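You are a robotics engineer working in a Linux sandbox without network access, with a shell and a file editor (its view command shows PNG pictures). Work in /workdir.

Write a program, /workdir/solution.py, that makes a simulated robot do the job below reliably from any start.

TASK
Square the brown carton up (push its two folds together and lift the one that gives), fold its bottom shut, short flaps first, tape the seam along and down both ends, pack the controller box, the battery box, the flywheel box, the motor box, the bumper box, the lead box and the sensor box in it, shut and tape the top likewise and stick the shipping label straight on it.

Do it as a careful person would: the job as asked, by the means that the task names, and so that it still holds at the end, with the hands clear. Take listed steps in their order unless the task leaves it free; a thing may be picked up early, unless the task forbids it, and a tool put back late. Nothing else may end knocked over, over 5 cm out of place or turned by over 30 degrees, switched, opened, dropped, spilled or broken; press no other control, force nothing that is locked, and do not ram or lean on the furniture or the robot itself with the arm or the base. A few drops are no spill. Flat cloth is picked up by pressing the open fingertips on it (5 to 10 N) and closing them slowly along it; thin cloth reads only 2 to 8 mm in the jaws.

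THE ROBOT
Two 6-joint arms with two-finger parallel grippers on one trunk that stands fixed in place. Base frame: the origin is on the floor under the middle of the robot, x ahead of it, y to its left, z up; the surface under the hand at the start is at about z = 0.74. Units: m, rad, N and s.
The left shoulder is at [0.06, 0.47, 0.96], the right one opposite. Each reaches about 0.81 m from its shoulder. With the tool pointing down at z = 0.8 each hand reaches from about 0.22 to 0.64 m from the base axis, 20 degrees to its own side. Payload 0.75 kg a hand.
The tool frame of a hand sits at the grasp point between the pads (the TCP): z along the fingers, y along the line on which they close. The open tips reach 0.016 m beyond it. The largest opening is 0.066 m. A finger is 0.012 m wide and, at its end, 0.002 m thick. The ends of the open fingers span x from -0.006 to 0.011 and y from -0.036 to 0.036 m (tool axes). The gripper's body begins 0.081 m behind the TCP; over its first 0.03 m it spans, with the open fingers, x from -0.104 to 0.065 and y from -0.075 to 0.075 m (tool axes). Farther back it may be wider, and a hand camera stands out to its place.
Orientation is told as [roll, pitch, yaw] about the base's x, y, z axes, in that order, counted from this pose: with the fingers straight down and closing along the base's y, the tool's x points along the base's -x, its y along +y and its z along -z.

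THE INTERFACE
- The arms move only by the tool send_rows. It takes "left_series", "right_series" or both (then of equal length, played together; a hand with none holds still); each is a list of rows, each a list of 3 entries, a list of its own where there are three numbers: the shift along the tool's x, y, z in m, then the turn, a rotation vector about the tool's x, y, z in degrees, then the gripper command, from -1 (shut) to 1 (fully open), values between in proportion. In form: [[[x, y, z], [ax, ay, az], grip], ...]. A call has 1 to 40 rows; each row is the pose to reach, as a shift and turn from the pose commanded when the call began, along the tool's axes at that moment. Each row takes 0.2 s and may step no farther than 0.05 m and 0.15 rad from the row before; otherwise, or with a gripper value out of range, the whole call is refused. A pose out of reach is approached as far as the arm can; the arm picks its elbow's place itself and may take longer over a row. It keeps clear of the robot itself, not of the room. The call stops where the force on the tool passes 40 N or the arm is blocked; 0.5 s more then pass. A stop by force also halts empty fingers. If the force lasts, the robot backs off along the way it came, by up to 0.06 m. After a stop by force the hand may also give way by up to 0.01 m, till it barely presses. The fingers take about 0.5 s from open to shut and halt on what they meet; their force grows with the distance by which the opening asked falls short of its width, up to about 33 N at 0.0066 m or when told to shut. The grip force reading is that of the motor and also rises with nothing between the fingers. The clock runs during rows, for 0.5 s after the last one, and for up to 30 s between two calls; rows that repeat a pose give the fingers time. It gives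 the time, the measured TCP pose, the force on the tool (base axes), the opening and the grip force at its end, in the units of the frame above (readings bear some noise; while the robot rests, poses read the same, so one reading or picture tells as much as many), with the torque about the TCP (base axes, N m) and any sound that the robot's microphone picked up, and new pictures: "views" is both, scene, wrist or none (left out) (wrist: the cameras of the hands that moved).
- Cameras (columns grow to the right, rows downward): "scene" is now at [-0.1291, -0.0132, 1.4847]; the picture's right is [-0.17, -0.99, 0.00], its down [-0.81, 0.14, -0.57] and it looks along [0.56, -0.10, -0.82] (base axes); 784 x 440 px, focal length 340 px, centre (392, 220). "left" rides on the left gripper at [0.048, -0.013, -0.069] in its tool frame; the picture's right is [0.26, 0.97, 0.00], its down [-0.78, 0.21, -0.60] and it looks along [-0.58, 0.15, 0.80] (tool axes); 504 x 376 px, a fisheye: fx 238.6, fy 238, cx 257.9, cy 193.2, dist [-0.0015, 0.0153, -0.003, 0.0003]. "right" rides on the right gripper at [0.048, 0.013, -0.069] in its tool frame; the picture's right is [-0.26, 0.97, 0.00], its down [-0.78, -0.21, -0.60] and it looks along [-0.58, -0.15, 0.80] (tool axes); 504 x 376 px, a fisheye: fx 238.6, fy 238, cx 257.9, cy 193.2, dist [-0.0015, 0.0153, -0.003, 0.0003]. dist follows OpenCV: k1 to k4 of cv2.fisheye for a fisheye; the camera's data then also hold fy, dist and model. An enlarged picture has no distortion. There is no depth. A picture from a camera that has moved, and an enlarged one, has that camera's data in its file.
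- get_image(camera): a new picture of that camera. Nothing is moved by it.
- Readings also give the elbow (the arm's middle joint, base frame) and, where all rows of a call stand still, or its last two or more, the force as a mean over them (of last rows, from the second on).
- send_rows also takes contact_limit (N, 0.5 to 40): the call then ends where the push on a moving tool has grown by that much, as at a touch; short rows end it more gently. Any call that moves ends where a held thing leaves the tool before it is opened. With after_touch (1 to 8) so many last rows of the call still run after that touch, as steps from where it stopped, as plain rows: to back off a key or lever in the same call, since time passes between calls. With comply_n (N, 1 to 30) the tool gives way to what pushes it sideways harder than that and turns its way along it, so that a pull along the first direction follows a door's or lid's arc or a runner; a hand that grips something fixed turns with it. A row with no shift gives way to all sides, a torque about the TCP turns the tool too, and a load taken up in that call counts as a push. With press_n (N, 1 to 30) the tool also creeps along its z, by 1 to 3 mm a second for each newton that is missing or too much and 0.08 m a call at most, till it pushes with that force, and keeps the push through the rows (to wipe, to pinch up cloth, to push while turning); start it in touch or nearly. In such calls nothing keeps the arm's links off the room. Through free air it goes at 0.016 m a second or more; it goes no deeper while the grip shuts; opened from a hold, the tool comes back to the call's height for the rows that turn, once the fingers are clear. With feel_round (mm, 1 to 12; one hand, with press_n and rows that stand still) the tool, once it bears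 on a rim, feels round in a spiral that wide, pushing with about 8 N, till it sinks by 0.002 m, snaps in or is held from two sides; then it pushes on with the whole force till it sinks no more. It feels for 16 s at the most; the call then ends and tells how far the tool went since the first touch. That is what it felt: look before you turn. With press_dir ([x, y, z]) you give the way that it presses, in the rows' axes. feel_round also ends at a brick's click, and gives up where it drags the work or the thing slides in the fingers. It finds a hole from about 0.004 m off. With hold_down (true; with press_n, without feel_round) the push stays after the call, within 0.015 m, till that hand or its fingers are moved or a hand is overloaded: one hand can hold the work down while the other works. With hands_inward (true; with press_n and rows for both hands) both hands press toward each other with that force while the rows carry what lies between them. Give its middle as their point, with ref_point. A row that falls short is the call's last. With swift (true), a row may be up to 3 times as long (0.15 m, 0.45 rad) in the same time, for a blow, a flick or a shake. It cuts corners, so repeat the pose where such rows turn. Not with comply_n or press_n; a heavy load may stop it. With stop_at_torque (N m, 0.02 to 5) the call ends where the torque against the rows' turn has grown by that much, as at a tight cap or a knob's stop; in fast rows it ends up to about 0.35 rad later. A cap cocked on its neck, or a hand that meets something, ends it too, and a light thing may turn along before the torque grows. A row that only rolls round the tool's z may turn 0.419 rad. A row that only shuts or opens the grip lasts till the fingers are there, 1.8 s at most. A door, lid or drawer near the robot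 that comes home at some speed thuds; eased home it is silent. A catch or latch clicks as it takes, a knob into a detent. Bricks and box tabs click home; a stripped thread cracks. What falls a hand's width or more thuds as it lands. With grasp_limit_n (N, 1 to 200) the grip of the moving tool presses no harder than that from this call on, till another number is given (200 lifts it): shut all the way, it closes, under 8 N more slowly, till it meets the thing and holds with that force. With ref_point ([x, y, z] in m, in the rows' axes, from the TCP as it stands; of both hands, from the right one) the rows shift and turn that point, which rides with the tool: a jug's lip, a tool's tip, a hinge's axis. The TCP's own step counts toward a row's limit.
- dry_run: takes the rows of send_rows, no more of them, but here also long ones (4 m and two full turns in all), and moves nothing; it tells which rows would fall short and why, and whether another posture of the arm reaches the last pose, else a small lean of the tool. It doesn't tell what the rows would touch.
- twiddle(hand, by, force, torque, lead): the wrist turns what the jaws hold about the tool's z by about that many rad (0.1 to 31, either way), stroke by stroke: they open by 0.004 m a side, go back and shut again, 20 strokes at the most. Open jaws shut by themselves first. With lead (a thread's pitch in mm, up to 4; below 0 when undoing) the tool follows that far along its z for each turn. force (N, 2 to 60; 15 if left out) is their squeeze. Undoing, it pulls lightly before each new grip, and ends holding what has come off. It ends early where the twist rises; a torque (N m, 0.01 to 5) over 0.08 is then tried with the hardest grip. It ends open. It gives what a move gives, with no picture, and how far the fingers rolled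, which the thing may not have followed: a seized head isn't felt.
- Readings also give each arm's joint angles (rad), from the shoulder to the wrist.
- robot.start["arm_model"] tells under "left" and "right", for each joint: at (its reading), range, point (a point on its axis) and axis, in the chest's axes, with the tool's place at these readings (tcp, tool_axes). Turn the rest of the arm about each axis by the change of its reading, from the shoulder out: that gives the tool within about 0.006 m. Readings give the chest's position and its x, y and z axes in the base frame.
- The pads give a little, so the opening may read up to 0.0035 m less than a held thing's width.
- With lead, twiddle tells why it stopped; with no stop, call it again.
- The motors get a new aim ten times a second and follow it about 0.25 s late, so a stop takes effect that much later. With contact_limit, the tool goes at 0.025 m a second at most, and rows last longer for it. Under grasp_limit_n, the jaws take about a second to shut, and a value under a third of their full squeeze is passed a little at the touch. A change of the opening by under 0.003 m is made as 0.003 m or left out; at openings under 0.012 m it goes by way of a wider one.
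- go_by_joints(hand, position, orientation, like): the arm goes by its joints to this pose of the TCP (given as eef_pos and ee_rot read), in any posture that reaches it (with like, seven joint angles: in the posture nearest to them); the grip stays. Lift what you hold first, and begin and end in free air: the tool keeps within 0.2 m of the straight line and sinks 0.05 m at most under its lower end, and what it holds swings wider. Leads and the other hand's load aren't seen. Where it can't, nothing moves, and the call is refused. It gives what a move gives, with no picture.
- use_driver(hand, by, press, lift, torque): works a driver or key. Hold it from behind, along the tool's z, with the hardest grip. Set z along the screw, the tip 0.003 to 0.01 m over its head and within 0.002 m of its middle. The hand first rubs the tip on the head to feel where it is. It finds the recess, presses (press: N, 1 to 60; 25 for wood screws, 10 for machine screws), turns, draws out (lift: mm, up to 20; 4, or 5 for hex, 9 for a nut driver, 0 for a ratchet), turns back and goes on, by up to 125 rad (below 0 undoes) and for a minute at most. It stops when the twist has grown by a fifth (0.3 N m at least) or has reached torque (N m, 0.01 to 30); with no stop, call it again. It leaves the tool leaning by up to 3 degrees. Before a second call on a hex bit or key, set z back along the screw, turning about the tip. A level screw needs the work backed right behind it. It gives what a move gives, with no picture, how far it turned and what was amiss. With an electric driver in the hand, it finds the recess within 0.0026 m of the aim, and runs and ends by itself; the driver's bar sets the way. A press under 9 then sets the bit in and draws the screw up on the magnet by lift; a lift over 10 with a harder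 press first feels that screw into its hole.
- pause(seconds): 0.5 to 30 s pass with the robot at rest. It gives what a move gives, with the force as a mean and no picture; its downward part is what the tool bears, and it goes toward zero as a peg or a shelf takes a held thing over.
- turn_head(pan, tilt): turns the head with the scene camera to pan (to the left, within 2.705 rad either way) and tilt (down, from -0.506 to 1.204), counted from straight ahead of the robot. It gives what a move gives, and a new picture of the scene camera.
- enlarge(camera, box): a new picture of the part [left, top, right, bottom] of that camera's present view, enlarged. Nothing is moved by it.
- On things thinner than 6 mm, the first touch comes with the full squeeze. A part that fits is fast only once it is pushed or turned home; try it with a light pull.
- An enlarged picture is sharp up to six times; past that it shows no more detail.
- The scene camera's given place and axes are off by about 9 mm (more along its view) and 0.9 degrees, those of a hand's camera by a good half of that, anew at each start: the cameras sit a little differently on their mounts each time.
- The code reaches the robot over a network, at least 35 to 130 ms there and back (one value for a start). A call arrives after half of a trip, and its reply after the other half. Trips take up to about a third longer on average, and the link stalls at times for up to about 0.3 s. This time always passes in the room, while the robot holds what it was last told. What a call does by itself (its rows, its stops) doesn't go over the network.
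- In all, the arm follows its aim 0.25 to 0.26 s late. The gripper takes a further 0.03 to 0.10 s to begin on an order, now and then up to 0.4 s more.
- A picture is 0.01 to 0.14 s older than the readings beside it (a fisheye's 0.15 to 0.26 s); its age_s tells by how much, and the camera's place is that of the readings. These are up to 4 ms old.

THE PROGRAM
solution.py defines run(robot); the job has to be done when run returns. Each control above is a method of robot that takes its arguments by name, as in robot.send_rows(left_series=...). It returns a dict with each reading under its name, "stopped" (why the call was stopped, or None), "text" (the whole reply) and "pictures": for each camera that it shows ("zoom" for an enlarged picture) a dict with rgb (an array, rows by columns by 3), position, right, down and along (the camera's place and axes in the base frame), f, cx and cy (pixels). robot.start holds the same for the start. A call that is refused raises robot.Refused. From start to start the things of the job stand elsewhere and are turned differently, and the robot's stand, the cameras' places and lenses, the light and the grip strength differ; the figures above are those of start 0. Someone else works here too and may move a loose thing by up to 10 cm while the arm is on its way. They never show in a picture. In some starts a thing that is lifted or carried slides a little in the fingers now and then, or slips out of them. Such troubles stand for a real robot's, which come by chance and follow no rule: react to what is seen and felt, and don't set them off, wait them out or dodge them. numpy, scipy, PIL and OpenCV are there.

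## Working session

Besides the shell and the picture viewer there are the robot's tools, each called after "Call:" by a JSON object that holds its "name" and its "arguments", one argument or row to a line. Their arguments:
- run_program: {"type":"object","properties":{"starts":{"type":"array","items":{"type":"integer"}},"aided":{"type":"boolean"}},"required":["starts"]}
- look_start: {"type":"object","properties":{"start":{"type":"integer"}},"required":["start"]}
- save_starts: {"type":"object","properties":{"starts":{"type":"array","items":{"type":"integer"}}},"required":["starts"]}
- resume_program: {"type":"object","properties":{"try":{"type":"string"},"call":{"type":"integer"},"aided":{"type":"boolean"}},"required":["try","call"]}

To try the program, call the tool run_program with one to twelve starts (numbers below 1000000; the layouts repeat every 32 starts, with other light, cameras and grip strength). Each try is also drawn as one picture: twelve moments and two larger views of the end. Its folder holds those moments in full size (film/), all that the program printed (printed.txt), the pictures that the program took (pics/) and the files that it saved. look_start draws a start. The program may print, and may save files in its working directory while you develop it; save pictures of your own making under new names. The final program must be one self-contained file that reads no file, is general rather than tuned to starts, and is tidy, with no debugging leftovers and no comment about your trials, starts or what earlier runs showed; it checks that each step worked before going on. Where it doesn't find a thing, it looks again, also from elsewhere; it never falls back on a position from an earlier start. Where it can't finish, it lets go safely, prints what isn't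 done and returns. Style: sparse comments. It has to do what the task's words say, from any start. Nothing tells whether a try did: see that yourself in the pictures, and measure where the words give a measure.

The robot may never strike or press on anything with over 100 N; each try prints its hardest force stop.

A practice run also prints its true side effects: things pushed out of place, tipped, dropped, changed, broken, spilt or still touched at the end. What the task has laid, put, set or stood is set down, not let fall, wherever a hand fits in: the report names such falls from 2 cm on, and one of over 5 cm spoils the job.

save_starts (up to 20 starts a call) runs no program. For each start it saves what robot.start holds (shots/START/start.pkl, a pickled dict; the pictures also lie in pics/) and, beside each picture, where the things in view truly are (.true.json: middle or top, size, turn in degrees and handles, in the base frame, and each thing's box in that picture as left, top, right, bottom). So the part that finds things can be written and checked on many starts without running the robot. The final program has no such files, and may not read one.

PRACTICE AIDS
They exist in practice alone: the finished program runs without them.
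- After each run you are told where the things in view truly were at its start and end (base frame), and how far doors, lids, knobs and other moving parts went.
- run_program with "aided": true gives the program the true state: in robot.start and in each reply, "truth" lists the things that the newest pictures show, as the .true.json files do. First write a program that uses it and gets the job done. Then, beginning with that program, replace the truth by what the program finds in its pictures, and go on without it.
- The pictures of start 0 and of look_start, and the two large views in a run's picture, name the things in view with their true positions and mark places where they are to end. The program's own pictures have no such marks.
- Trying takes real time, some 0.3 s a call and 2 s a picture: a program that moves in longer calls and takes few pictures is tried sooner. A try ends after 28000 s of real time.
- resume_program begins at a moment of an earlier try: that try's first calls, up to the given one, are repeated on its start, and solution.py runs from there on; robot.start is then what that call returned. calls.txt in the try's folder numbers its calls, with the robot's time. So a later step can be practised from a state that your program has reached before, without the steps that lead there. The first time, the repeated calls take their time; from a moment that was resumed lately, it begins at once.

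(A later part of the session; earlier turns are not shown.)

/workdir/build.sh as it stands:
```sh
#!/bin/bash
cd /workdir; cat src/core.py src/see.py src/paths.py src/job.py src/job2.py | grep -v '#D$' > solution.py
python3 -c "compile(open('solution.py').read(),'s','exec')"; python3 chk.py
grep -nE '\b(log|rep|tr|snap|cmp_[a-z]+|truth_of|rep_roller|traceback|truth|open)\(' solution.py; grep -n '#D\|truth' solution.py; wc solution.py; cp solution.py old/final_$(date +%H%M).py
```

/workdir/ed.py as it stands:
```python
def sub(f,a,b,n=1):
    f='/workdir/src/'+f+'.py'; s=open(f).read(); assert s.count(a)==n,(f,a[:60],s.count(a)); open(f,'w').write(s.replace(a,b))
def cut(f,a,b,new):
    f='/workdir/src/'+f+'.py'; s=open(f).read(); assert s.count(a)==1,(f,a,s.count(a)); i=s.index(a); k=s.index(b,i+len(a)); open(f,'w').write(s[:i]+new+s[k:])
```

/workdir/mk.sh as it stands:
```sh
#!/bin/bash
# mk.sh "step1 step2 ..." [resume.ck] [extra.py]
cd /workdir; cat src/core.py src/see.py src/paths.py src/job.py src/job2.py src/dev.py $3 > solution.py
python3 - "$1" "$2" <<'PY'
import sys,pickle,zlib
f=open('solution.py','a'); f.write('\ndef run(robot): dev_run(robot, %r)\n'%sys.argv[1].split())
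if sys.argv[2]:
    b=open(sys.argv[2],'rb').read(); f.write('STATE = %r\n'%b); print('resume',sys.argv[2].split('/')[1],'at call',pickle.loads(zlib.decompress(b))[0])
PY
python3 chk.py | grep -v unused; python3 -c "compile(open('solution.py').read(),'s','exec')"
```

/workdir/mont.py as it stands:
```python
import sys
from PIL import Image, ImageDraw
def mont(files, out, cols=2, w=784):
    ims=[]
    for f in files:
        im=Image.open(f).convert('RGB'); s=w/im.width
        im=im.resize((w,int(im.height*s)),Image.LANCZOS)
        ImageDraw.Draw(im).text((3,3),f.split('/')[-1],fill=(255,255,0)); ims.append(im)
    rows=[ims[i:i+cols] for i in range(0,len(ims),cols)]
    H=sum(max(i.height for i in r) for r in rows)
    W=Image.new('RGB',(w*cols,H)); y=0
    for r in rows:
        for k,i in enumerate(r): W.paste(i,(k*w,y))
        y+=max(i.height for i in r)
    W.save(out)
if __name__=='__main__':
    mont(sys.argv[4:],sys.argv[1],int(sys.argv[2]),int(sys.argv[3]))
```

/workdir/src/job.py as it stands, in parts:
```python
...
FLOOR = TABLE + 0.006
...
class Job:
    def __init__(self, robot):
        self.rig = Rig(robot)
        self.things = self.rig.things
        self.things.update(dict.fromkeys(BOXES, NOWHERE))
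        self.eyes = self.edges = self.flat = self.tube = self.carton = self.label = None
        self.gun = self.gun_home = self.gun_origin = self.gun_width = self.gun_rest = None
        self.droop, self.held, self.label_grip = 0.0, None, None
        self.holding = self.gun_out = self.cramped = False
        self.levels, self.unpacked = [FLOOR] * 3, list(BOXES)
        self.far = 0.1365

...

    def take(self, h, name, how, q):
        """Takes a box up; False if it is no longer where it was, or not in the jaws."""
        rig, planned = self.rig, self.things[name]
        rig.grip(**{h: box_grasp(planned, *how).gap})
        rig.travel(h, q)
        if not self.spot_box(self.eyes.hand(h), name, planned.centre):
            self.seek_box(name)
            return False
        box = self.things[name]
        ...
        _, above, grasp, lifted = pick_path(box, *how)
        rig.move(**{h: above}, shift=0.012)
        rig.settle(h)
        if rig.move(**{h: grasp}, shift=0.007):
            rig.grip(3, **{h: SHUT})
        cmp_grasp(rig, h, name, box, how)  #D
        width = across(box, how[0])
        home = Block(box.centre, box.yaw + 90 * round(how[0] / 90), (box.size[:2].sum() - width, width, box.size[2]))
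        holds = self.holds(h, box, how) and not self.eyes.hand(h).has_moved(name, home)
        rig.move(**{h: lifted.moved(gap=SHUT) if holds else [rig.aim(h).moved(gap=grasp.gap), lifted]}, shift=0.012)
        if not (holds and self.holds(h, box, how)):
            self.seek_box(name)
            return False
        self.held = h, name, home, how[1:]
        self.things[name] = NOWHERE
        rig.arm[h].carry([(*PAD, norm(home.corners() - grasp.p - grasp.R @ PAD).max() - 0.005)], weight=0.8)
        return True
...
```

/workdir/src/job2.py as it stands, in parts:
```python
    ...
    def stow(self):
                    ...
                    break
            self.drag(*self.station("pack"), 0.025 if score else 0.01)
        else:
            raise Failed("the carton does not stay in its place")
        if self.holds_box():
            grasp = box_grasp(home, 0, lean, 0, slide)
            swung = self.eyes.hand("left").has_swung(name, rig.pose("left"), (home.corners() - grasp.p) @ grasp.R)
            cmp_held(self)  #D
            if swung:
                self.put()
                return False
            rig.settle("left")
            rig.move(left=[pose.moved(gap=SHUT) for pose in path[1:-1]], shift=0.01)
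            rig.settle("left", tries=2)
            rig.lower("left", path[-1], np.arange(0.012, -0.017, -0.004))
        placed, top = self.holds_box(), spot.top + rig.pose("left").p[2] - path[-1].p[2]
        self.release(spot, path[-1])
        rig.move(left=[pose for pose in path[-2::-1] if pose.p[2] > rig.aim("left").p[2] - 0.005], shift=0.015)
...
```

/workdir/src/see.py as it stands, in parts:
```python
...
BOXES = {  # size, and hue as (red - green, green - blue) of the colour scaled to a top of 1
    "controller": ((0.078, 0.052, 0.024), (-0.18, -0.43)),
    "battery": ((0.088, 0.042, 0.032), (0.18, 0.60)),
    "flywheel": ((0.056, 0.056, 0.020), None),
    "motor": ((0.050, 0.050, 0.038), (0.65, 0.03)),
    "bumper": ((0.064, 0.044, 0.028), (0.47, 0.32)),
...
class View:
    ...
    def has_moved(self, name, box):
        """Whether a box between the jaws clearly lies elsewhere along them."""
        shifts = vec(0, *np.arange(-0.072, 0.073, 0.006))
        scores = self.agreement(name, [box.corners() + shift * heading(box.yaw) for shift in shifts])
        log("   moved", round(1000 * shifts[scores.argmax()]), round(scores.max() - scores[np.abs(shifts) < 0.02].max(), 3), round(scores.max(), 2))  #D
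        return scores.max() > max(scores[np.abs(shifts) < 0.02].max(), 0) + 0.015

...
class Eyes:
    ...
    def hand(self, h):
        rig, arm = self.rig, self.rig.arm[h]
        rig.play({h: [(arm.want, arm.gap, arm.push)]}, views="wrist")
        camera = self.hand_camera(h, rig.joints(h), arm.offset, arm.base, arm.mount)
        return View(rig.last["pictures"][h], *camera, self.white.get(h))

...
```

View /tmp/m.png

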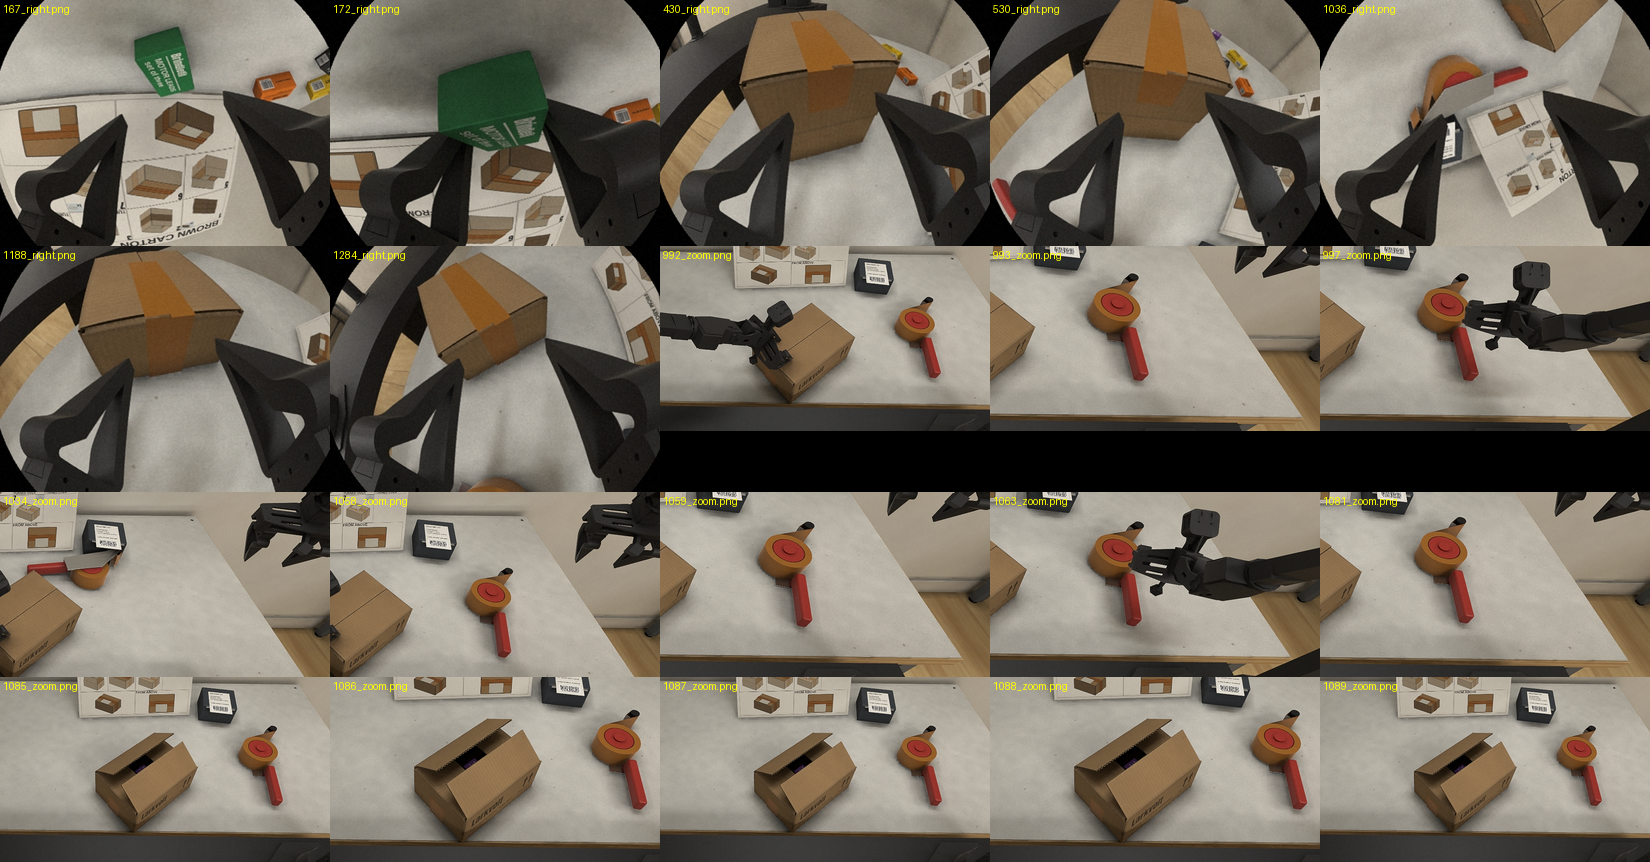

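View /workdir/runs/160_start170/film.png

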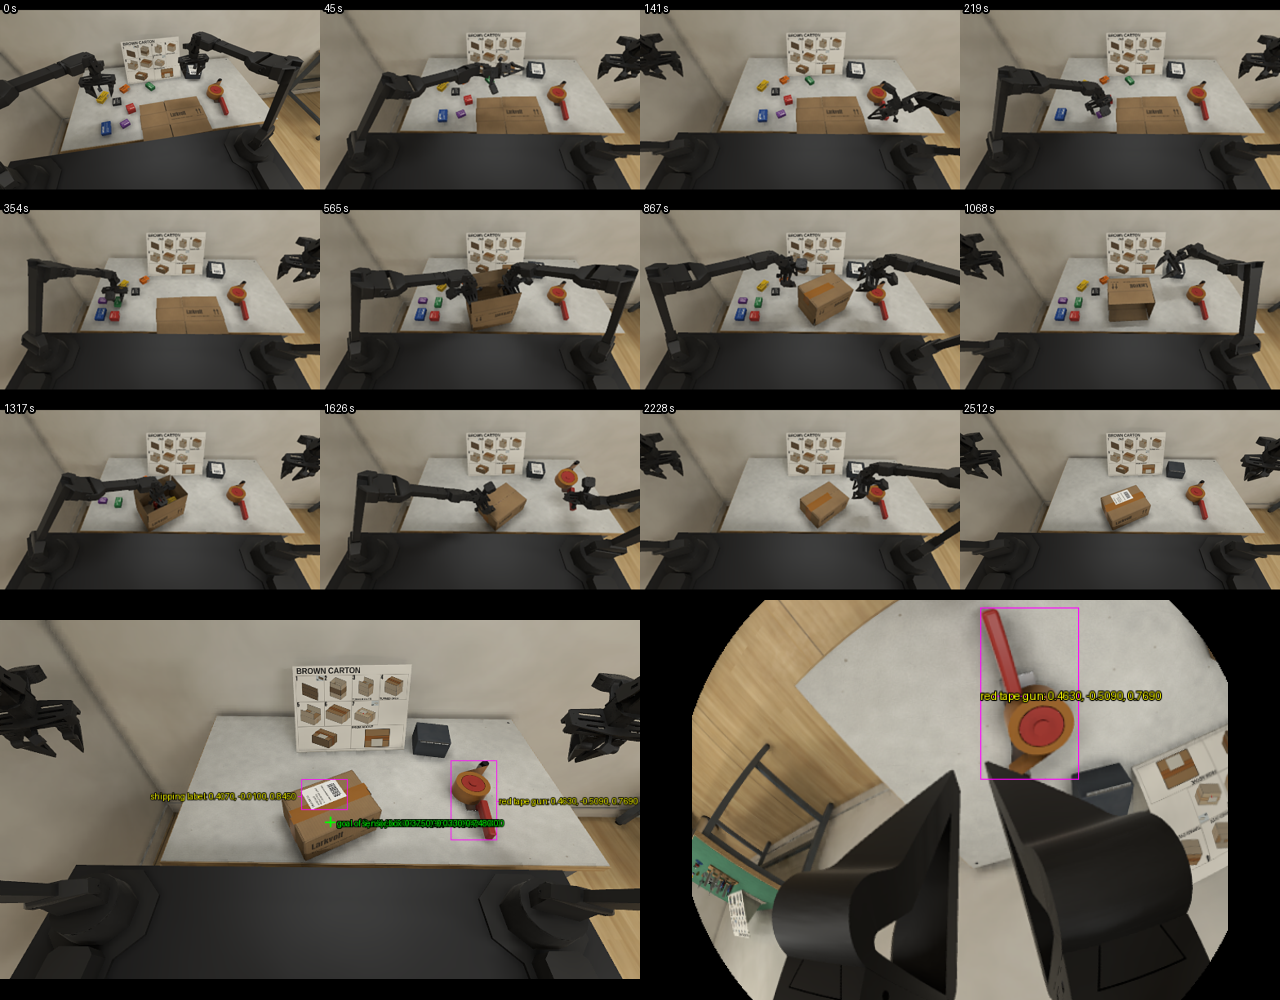

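```bash
cd /workdir && P=runs/160_start174/pics; F=$(ls $P | grep left.png | sort -n | tail -n +10 | sed "s|^|$P/|"); python3 mont.py /tmp/m.png 9 200 $F
```

```text
(no output)
```

View /tmp/m.png

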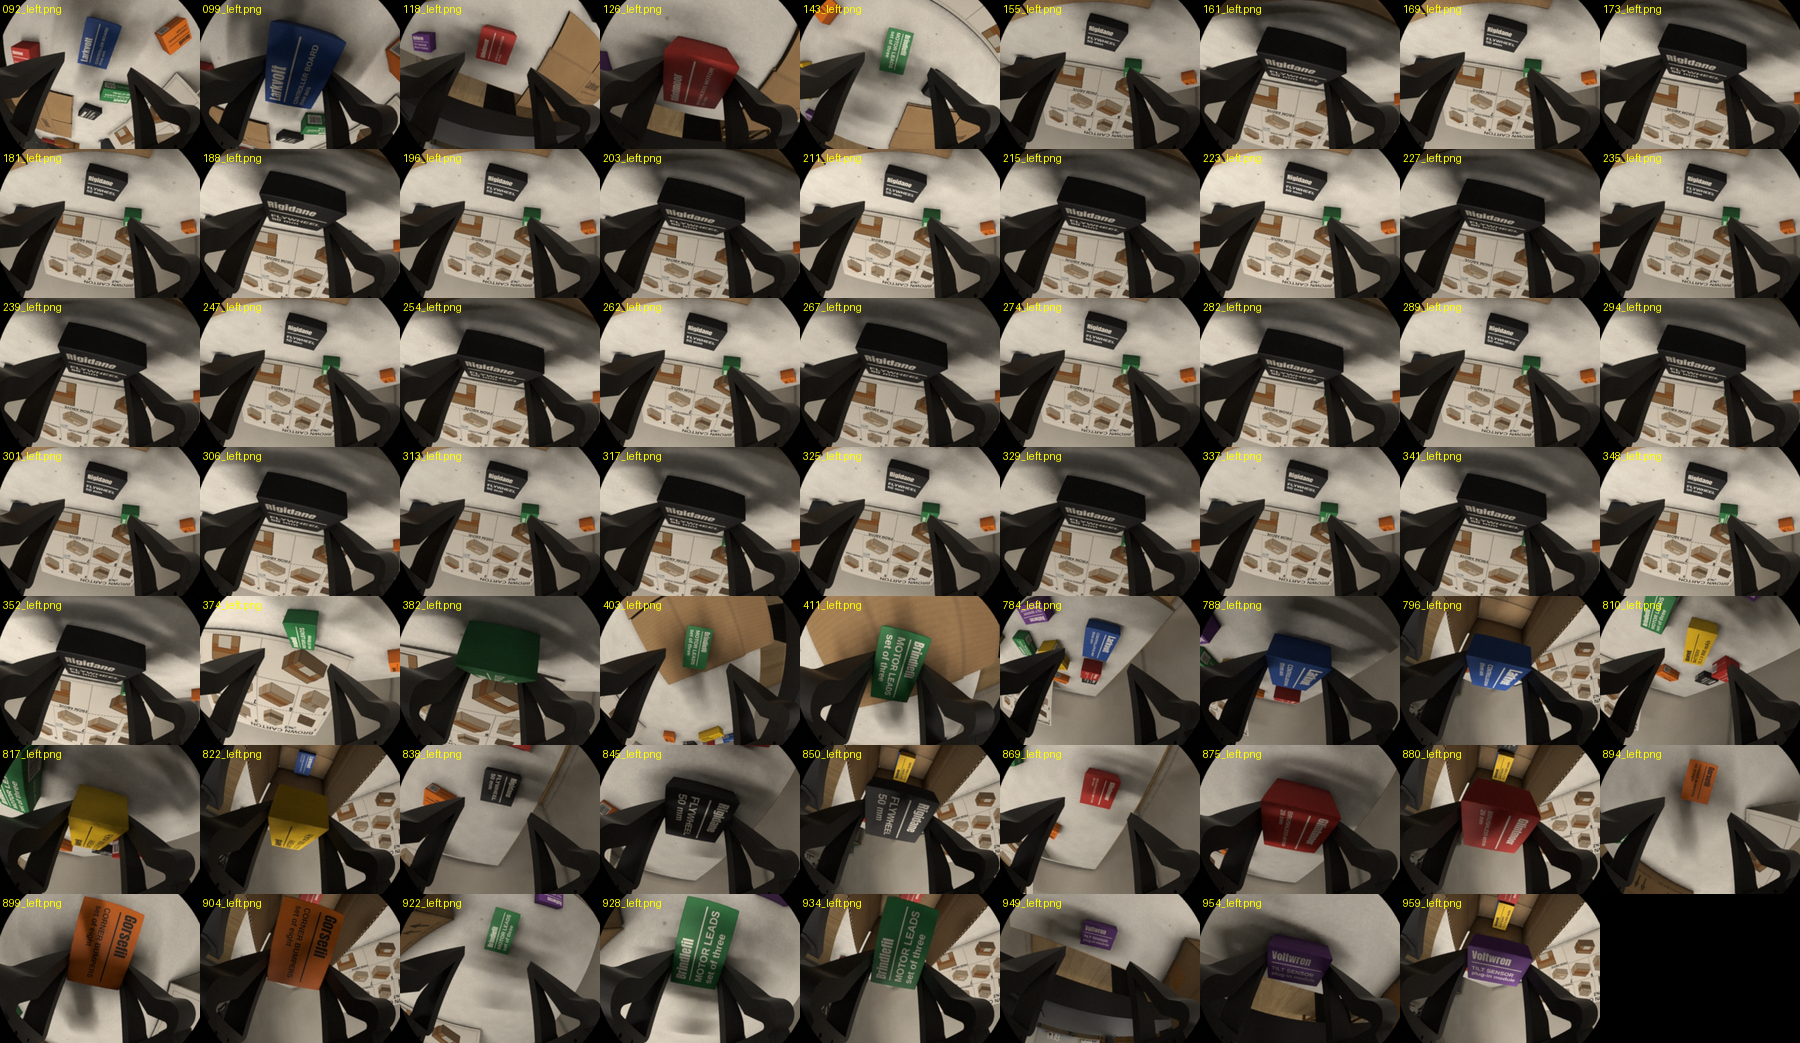

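```bash
cd /workdir && python3 - <<'E'
from ed import *
sub('job','''        self.levels, self.unpacked = [FLOOR] * 3, list(BOXES)
''','''        self.levels, self.unpacked, self.doubted = [FLOOR] * 3, list(BOXES), []
''')
sub('job','''    def take(self, h, name, how, q):''','''    def doubts(self, name, amiss):
        """Shadows can make a box look amiss in the jaws, so its looks alone count against it only twice."""
        self.doubted += [name] * int(amiss)
        return amiss and self.doubted.count(name) <= 2

    def take(self, h, name, how, q):''')
sub('job','''and not self.eyes.hand(h).has_moved(name, home)''','''and not self.doubts(name, self.eyes.hand(h).has_moved(name, home))''')
sub('job2','''            if swung:
''','''            if self.doubts(name, swung):
''')
E
./mk.sh "calibrate survey clear"; sed -n '/    def clear(self/,/cannot be cleared/p' src/job.py | head -5; sed -n '/    def attempt/,$p' src/job2.py
```

```text
undefined self top
    def clear(self):
        """Moves the boxes out of the carton's way, to where the left hand can get them."""
        relay = [(vec(x, y, 0), yaw) for x, y in ((0.37, 0.0), (0.4, 0.02), (0.34, -0.03), (0.42, -0.03)) for yaw in range(0, 360, 30)]
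        slid = False
        self.seek_lost()
    def attempt(self, step):
        """Does a step, starting it afresh after a trouble; True if it got done."""
        self.cramped = False
        for tries in range(4):
            try:
                if self.cramped and tries > 1:
                    self.lay_gun_aside()
                step(self)
                return True
            except Exception as trouble:
                log(f"FAIL #{self.rig.robot.n}", ">".join(f"{f.name}:{f.lineno}" for f in traceback.extract_tb(trouble.__traceback__)[1:]), repr(trouble))  #D
                print(f"Trouble: {trouble}.")
                self.cramped = isinstance(trouble, Cramped)
                self.stand_clear()
        return False


STEPS = (("calibrating the cameras", Job.calibrate), ("finding the things", Job.survey), ("making room", Job.clear),
         ("squaring the carton", Job.square), ("standing it up", Job.stand_up),
         ("shutting and taping its bottom", Job.tape_bottom), ("turning it round", Job.turn_round), ("taping the other end", Job.tape_bottom),
         ("laying it down", Job.lay_down), ("standing it upright", Job.turn_upright), ("packing the boxes", Job.pack),
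         ("shutting and taping its top", Job.tape_top), ("turning it round", Job.turn_round), ("taping the other end", Job.tape_top),
         ("sticking the label on", Job.stick_label), ("pressing it down", Job.press_label), ("laying the tape gun back", Job.return_gun))


def run(robot):
    job = Job(robot)
    for done, (_, step) in enumerate(STEPS):
        if not job.attempt(step):
            left = [what for what, _ in STEPS[done:]]
            if len(left) > 1 and job.attempt(Job.return_gun):
                left.pop()
            print(f"Not done: {', '.join(left)}.")
            return
    print("The carton is packed, taped and labelled.")
```

Call:
{"name": "run_program", "arguments": {
  "starts": [174],
  "aided": true
}}

```text
start 174: the program ran to its end; ended at 383 s after 190 calls; force stops 0; side effects: none; picture: runs/161_start174/film.png
truly, at the start (base frame, m): brown carton middle [0.344, -0.066, 0.742], turned -82.0 degrees; controller box middle [0.47, 0.224, 0.752], turned 98.0 degrees; brown carton inside top [0.3, -0.072, 0.828], turned -82.0 degrees; battery box middle [0.416, 0.322, 0.756], turned -162.0 degrees; flywheel box middle [0.523, 0.024, 0.75], turned 83.0 degrees; motor box middle [0.339, 0.158, 0.759], turned 9.0 degrees; bumper box middle [0.587, 0.307, 0.754], turned -113.0 degrees; lead box middle [0.552, 0.134, 0.753], turned -170.0 degrees; sensor box middle [0.289, 0.304, 0.751], turned -79.0 degrees; shipping label middle [0.734, -0.302, 0.815], turned -80.0 degrees; brown carton left wall middle [0.339, -0.031, 0.749], turned to 2.0 degrees (shut 90.0, open 0.0); brown carton front bottom flap middle [0.251, -0.078, 0.742], turned to 0.0 degrees (shut 90.0, open 0.0); brown carton left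 bottom flap middle [0.25, -0.043, 0.749], turned to 0.0 degrees (shut 90.0, open 0.0); brown carton back wall middle [0.367, -0.234, 0.752], turned to 178.0 degrees (shut 90.0, open 0.0); brown carton front top flap middle [0.437, -0.053, 0.742], turned to 0.0 degrees (shut 90.0, open 0.0); brown carton left top flap middle [0.428, -0.019, 0.749], turned to 0.0 degrees (shut 90.0, open 0.0)
truly, at the end (base frame, m): controller box middle [0.342, 0.418, 0.752], turned 0.0 degrees; brown carton inside top [0.3, -0.072, 0.828], turned -82.0 degrees; battery box middle [0.416, 0.322, 0.756], turned -162.0 degrees; flywheel box middle [0.424, 0.238, 0.75], turned -91.0 degrees; motor box middle [0.448, 0.419, 0.759], turned 0.0 degrees; bumper box middle [0.587, 0.307, 0.754], turned -113.0 degrees; lead box middle [0.553, 0.432, 0.753], turned 0.0 degrees; sensor box middle [0.289, 0.304, 0.751], turned -79.0 degrees; shipping label middle [0.734, -0.302, 0.815], turned -80.0 degrees; red tape gun middle [0.441, -0.507, 0.769], turned 22.0 degrees; brown carton right bottom flap middle [0.282, -0.281, 0.745], turned to -0.0 degrees (shut 90.0, open 0.0); brown carton right wall middle [0.371, -0.269, 0.745], turned to 2.0 degrees (shut 90.0, open 0.0)
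truly, parts that move: brown carton left wall turns from 90 (shut) to 0 (open) degrees: 2 at the start, 2 to 2 on the way, 2 at the end; brown carton front bottom flap turns from 90 (shut) to 0 (open) degrees: 0 at the start, 0 to 0 on the way, 0 at the end; brown carton left bottom flap turns from 90 (shut) to 0 (open) degrees: 0 at the start, 0 to 0 on the way, 0 at the end; brown carton back wall turns from 90 (shut) to 0 (open) degrees: 178 at the start, 178 to 178 on the way, 178 at the end; brown carton front top flap turns from 90 (shut) to 0 (open) degrees: 0 at the start, 0 to 0 on the way, 0 at the end; brown carton left top flap turns from 90 (shut) to 0 (open) degrees: 0 at the start, 0 to 0 on the way, 0 at the end; brown carton back bottom flap turns from 90 (shut) to 0 (open) degrees: 0 at the start, 0 to 0 on the way, 0 at the end; brown carton back top flap turns from 90 (shut) to 0 (open) degrees: 0 at the start, 0 to 0 on the way, 0 at the end
```

```bash
cd /workdir; grep -E "shift|grasp|moved|FAIL|DONE|rake" runs/161_start174/log.txt | cut -c1-130
```

```text
shift controller left (0, 0, 0) [0.341 0.42  0.752] 0
   grasp controller left (0, 0, 0) finger-truth y 0 box [0. 0. 0.] lag [ 0. -1.  1.] w -2.0
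   moved 0 0.0 0.5
shift motor left (0, 0, 0) [0.446 0.42  0.759] 0
   grasp motor left (0, 0, 0) finger-truth y -2 box [-1.  4.  0.] lag [-1.  2. -2.] w -1.2
   moved 0 0.0 0.4
shift lead left (0, -20, 0) [0.551 0.435 0.753] 180
   grasp lead left (0, -20, 0) finger-truth y -2 box [-0.  2.  0.] lag [-3. -0.  1.] w -1.2
   moved 0 0.0 0.41
shift flywheel left (90, 30, 0) [0.416 0.24  0.75 ] 0
   grasp flywheel left (90, 30, 0) finger-truth y 2 box [3. 2. 0.] lag [-2. -0. -2.] w -1.2
   moved 30 0.124 0.95
shift flywheel left (90, 38, 0) [0.416 0.24  0.75 ] 0
   grasp flywheel left (90, 38, 0) finger-truth y 2 box [5. 2. 0.] lag [-1.  0. -0.] w -1.2
   moved 36 0.149 0.92
shift flywheel left (90, 38, 0) [0.416 0.24  0.75 ] 0
   grasp flywheel left (90, 38, 0) finger-truth y 3 box [4. 2. 0.] lag [-2.  1. -1.] w -1.2
   moved 36 0.167 0.96
DONE
```

```bash
cd /workdir && ./build.sh; cp -r src old/src_162; md5sum solution.py; grep -nE "#" solution.py | grep -v "^[0-9]*: *# ---" | cut -c1-190; grep -nE "^import|^from" solution.py
```

```text
undefined self top
914:            logs = np.log([self.read(self.rgb[..., k], points[:, None] + patch).mean(1) for k in range(3)]).T
  2718  17239 142613 solution.py
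17bc1e8511fae1de3be4c3cfb9cdc93a  solution.py
543:BOXES = {  # size, and hue as (red - green, green - blue) of the colour scaled to a top of 1
552:ARM_ERRORS = np.repeat((0.015, 0.05, 0.005, 0.004, 0.008), 3)  # arm joints, wrist joints, base, camera place and turn
582:ON_FLAPS, UPRIGHT = 0.187, 0.105  # height of the upper hinges over the table
583:LEFT, NEAR, RIGHT, FAR = SIDES = (0, 90, 180, 270)  # the carton's walls, as turns from its axis
1171:# The gun's frame: x along its handle to the nose, z up as it lies, the origin in the handle's middle.
1345:STATIONS = {  # x, y and axis of the carton, and the least distance of its middle from the table's near edge
1348:STACKS = ((-0.07, 26, 0.024), (0.007, 8, 0.0), (0.078, -14, -0.02))  # place on the carton's axis; the hand's lean and offset there
2:import contextlib
3:import functools
4:import itertools
5:import re
7:import cv2
8:import numpy as np
9:from scipy.ndimage import map_coordinates
10:from scipy.optimize import least_squares, minimize
11:from scipy.spatial.transform import Rotation
```

Call:
{"name": "run_program", "arguments": {
  "starts": [182,183,184,185,186,187,188,189,190,191,192,193]
}}

```text
start 182: the program ran to its end; ended at 2075 s after 1069 calls; force stops 0; side effects: none; picture: runs/162_start182/film.png
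truly, at the start (base frame, m): brown carton middle [0.423, -0.097, 0.742], turned -80.0 degrees; controller box middle [0.297, 0.32, 0.752], turned 102.0 degrees; brown carton inside top [0.379, -0.104, 0.828], turned -80.0 degrees; battery box middle [0.581, 0.065, 0.756], turned -154.0 degrees; flywheel box middle [0.384, 0.187, 0.75], turned -80.0 degrees; motor box middle [0.294, 0.232, 0.759], turned 176.0 degrees; bumper box middle [0.575, 0.171, 0.754], turned 161.0 degrees; lead box middle [0.562, 0.29, 0.753], turned 117.0 degrees; sensor box middle [0.482, 0.099, 0.751], turned -21.0 degrees; shipping label middle [0.728, -0.33, 0.815], turned -61.0 degrees; brown carton left bottom flap middle [0.329, -0.077, 0.749], turned to 0.0 degrees (shut 90.0, open 0.0); brown carton front bottom flap middle [0.331, -0.113, 0.742], turned to 0.0 degrees (shut 90.0, open 0.0); brown carton left wall middle [0.417, -0.062, 0.749], turned to 2.0 degrees (shut 90.0, open 0.0); brown carton left top flap middle [0.506, -0.047, 0.749], turned to 0.0 degrees (shut 90.0, open 0.0); brown carton back bottom flap middle [0.359, -0.28, 0.752], turned to 0.0 degrees (shut 90.0, open 0.0); brown carton back wall middle [0.452, -0.264, 0.752], turned to 178.0 degrees (shut 90.0, open 0.0)
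truly, at the end (base frame, m): brown carton middle [0.456, 0.002, 0.792], turned -65.0 degrees; controller box middle [0.343, 0.03, 0.759], turned -64.0 degrees; brown carton inside top [0.377, -0.035, 0.748], turned -65.0 degrees; battery box middle [0.345, 0.034, 0.787], turned -66.0 degrees; flywheel box middle [0.377, -0.039, 0.753], turned -155.0 degrees; motor box middle [0.376, -0.036, 0.782], turned 24.0 degrees; bumper box middle [0.407, -0.1, 0.761], turned 116.0 degrees; lead box middle [0.408, -0.1, 0.788], turned 116.0 degrees; sensor box middle [0.378, -0.038, 0.812], turned 26.0 degrees; shipping label middle [0.416, -0.018, 0.845], turned 25.0 degrees; red tape gun middle [0.417, -0.487, 0.769], turned -12.0 degrees
truly, parts that move: brown carton left bottom flap turns from 90 (shut) to 0 (open) degrees: 0 at the start, -0.7 to 152.2 on the way, 89.7 at the end; brown carton front bottom flap turns from 90 (shut) to 0 (open) degrees: 0 at the start, 0 to 90.5 on the way, 90 at the end; brown carton left wall turns from 90 (shut) to 0 (open) degrees: 2 at the start, 2 to 94.3 on the way, 91 at the end; brown carton left top flap turns from 90 (shut) to 0 (open) degrees: 0 at the start, -0.5 to 107.2 on the way, 89.9 at the end; brown carton back bottom flap turns from 90 (shut) to 0 (open) degrees: 0 at the start, -1 to 90.4 on the way, 90 at the end; brown carton back wall turns from 90 (shut) to 0 (open) degrees: 178 at the start, 45 to 178 on the way, 89 at the end; brown carton right bottom flap turns from 90 (shut) to 0 (open) degrees: -0 at the start, -0 to 154.9 on the way, 89.7 at the end; brown carton front top flap turns from 90 (shut) to 0 (open) degrees: 0 at the start, -1.1 to 90.3 on the way, 90.2 at the end
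The carton is packed, taped and labelled.

start 183: the program ran to its end; ended at 1989 s after 1035 calls; force stops 0; side effects: none; picture: runs/162_start183/film.png
truly, at the start (base frame, m): brown carton middle [0.417, -0.105, 0.742], turned -90.0 degrees; controller box middle [0.385, 0.13, 0.752], turned 87.0 degrees; brown carton inside top [0.372, -0.105, 0.828], turned -90.0 degrees; battery box middle [0.44, 0.241, 0.756], turned -60.0 degrees; flywheel box middle [0.621, 0.062, 0.75], turned -53.0 degrees; motor box middle [0.353, 0.263, 0.759], turned 11.0 degrees; bumper box middle [0.548, 0.226, 0.754], turned -31.0 degrees; lead box middle [0.513, 0.047, 0.753], turned 5.0 degrees; sensor box middle [0.614, -0.055, 0.751], turned -48.0 degrees; shipping label middle [0.667, -0.39, 0.815], turned -90.0 degrees; brown carton front bottom flap middle [0.323, -0.105, 0.742], turned to 0.0 degrees (shut 90.0, open 0.0); brown carton left bottom flap middle [0.327, -0.07, 0.749], turned to 0.0 degrees (shut 90.0, open 0.0); brown carton back bottom flap middle [0.323, -0.275, 0.752], turned to 0.0 degrees (shut 90.0, open 0.0); brown carton left wall middle [0.417, -0.07, 0.749], turned to 2.0 degrees (shut 90.0, open 0.0); brown carton back wall middle [0.417, -0.275, 0.752], turned to 178.0 degrees (shut 90.0, open 0.0); brown carton left top flap middle [0.507, -0.07, 0.749], turned to 0.0 degrees (shut 90.0, open 0.0)
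truly, at the end (base frame, m): brown carton middle [0.448, 0.002, 0.792], turned -64.0 degrees; controller box middle [0.336, 0.031, 0.759], turned 116.0 degrees; brown carton inside top [0.369, -0.035, 0.748], turned -64.0 degrees; battery box middle [0.338, 0.028, 0.787], turned -64.0 degrees; flywheel box middle [0.37, -0.038, 0.753], turned 25.0 degrees; motor box middle [0.369, -0.035, 0.782], turned 117.0 degrees; bumper box middle [0.402, -0.105, 0.761], turned -64.0 degrees; lead box middle [0.402, -0.1, 0.788], turned 116.0 degrees; sensor box middle [0.371, -0.04, 0.812], turned -155.0 degrees; shipping label middle [0.4, -0.014, 0.845], turned 25.0 degrees; red tape gun middle [0.434, -0.505, 0.769], turned 6.0 degrees
truly, parts that move: brown carton front bottom flap turns from 90 (shut) to 0 (open) degrees: 0 at the start, -0.1 to 90.4 on the way, 90 at the end; brown carton left bottom flap turns from 90 (shut) to 0 (open) degrees: 0 at the start, -0.1 to 153.4 on the way, 89.7 at the end; brown carton back bottom flap turns from 90 (shut) to 0 (open) degrees: 0 at the start, -0.5 to 90.4 on the way, 90 at the end; brown carton left wall turns from 90 (shut) to 0 (open) degrees: 2 at the start, 2 to 96.1 on the way, 92 at the end; brown carton back wall turns from 90 (shut) to 0 (open) degrees: 178 at the start, 45 to 178 on the way, 88 at the end; brown carton left top flap turns from 90 (shut) to 0 (open) degrees: 0 at the start, -0.6 to 106.1 on the way, 89.9 at the end; brown carton right bottom flap turns from 90 (shut) to 0 (open) degrees: -0 at the start, -1.1 to 154.5 on the way, 89.7 at the end; brown carton front top flap turns from 90 (shut) to 0 (open) degrees: 0 at the start, -1.1 to 90.3 on the way, 90.2 at the end
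The carton is packed, taped and labelled.

start 184: the program ran to its end; ended at 1952 s after 973 calls; force stops 0; side effects: none; picture: runs/162_start184/film.png
truly, at the start (base frame, m): controller box middle [0.65, 0.165, 0.752], turned -78.0 degrees; brown carton inside top [0.426, 0.038, 0.828], turned -112.0 degrees; battery box middle [0.309, 0.258, 0.756], turned 151.0 degrees; flywheel box middle [0.597, 0.356, 0.75], turned -126.0 degrees; motor box middle [0.295, 0.152, 0.759], turned 20.0 degrees; bumper box middle [0.469, 0.361, 0.754], turned 4.0 degrees; lead box middle [0.602, -0.204, 0.753], turned -1.0 degrees; sensor box middle [0.569, 0.23, 0.751], turned -103.0 degrees; shipping label middle [0.721, -0.312, 0.815], turned -89.0 degrees; brown carton back bottom flap middle [0.317, -0.101, 0.752], turned to 0.0 degrees (shut 90.0, open 0.0); brown carton back wall middle [0.404, -0.136, 0.752], turned to 178.0 degrees (shut 90.0, open 0.0); brown carton front bottom flap middle [0.38, 0.057, 0.742], turned to 0.0 degrees (shut 90.0, open 0.0); brown carton left bottom flap middle [0.397, 0.088, 0.749], turned to 0.0 degrees (shut 90.0, open 0.0); brown carton back top flap middle [0.491, -0.171, 0.752], turned to 0.0 degrees (shut 90.0, open 0.0); brown carton left wall middle [0.481, 0.054, 0.749], turned to 2.0 degrees (shut 90.0, open 0.0); brown carton front top flap middle [0.554, -0.014, 0.742], turned to 0.0 degrees (shut 90.0, open 0.0)
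truly, at the end (base frame, m): brown carton middle [0.443, 0.008, 0.792], turned -64.0 degrees; controller box middle [0.328, 0.038, 0.759], turned 117.0 degrees; brown carton inside top [0.365, -0.03, 0.748], turned -64.0 degrees; battery box middle [0.33, 0.038, 0.787], turned -63.0 degrees; flywheel box middle [0.361, -0.03, 0.753], turned 30.0 degrees; motor box middle [0.364, -0.032, 0.782], turned 115.0 degrees; bumper box middle [0.394, -0.098, 0.761], turned 117.0 degrees; lead box middle [0.395, -0.099, 0.788], turned 117.0 degrees; sensor box middle [0.362, -0.027, 0.812], turned 28.0 degrees; shipping label middle [0.4, -0.011, 0.845], turned 27.0 degrees; red tape gun middle [0.472, -0.418, 0.769], turned -5.0 degrees
truly, parts that move: brown carton back bottom flap turns from 90 (shut) to 0 (open) degrees: 0 at the start, 0 to 90.4 on the way, 90 at the end; brown carton back wall turns from 90 (shut) to 0 (open) degrees: 178 at the start, 45 to 178 on the way, 88 at the end; brown carton front bottom flap turns from 90 (shut) to 0 (open) degrees: 0 at the start, -0.1 to 90.4 on the way, 90 at the end; brown carton left bottom flap turns from 90 (shut) to 0 (open) degrees: 0 at the start, 0 to 154.3 on the way, 89.7 at the end; brown carton back top flap turns from 90 (shut) to 0 (open) degrees: 0 at the start, -0.2 to 90.3 on the way, 90 at the end; brown carton left wall turns from 90 (shut) to 0 (open) degrees: 2 at the start, 2 to 135 on the way, 92 at the end; brown carton front top flap turns from 90 (shut) to 0 (open) degrees: 0 at the start, -1 to 90.3 on the way, 90.2 at the end; brown carton left top flap turns from 90 (shut) to 0 (open) degrees: 0 at the start, -0.8 to 102.8 on the way, 89.9 at the end
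The carton is packed, taped and labelled.

start 185: the program ran to its end; ended at 2021 s after 1057 calls; force stops 0; side effects: none; picture: runs/162_start185/film.png
truly, at the start (base frame, m): controller box middle [0.411, 0.373, 0.752], turned 168.0 degrees; brown carton inside top [0.422, -0.005, 0.828], turned -90.0 degrees; battery box middle [0.361, 0.228, 0.756], turned 16.0 degrees; flywheel box middle [0.703, 0.179, 0.75], turned -179.0 degrees; motor box middle [0.448, 0.202, 0.759], turned -4.0 degrees; bumper box middle [0.67, 0.309, 0.754], turned 30.0 degrees; lead box middle [0.611, 0.164, 0.753], turned -140.0 degrees; sensor box middle [0.533, 0.296, 0.751], turned -47.0 degrees; shipping label middle [0.717, -0.29, 0.815], turned -90.0 degrees; brown carton back bottom flap middle [0.373, -0.175, 0.752], turned to 0.0 degrees (shut 90.0, open 0.0); brown carton front bottom flap middle [0.373, -0.005, 0.742], turned to 0.0 degrees (shut 90.0, open 0.0); brown carton left bottom flap middle [0.377, 0.03, 0.749], turned to 0.0 degrees (shut 90.0, open 0.0); brown carton back wall middle [0.467, -0.175, 0.752], turned to 178.0 degrees (shut 90.0, open 0.0); brown carton left wall middle [0.467, 0.03, 0.749], turned to 2.0 degrees (shut 90.0, open 0.0); brown carton back top flap middle [0.561, -0.175, 0.752], turned to 0.0 degrees (shut 90.0, open 0.0); brown carton front top flap middle [0.561, -0.005, 0.742], turned to 0.0 degrees (shut 90.0, open 0.0)
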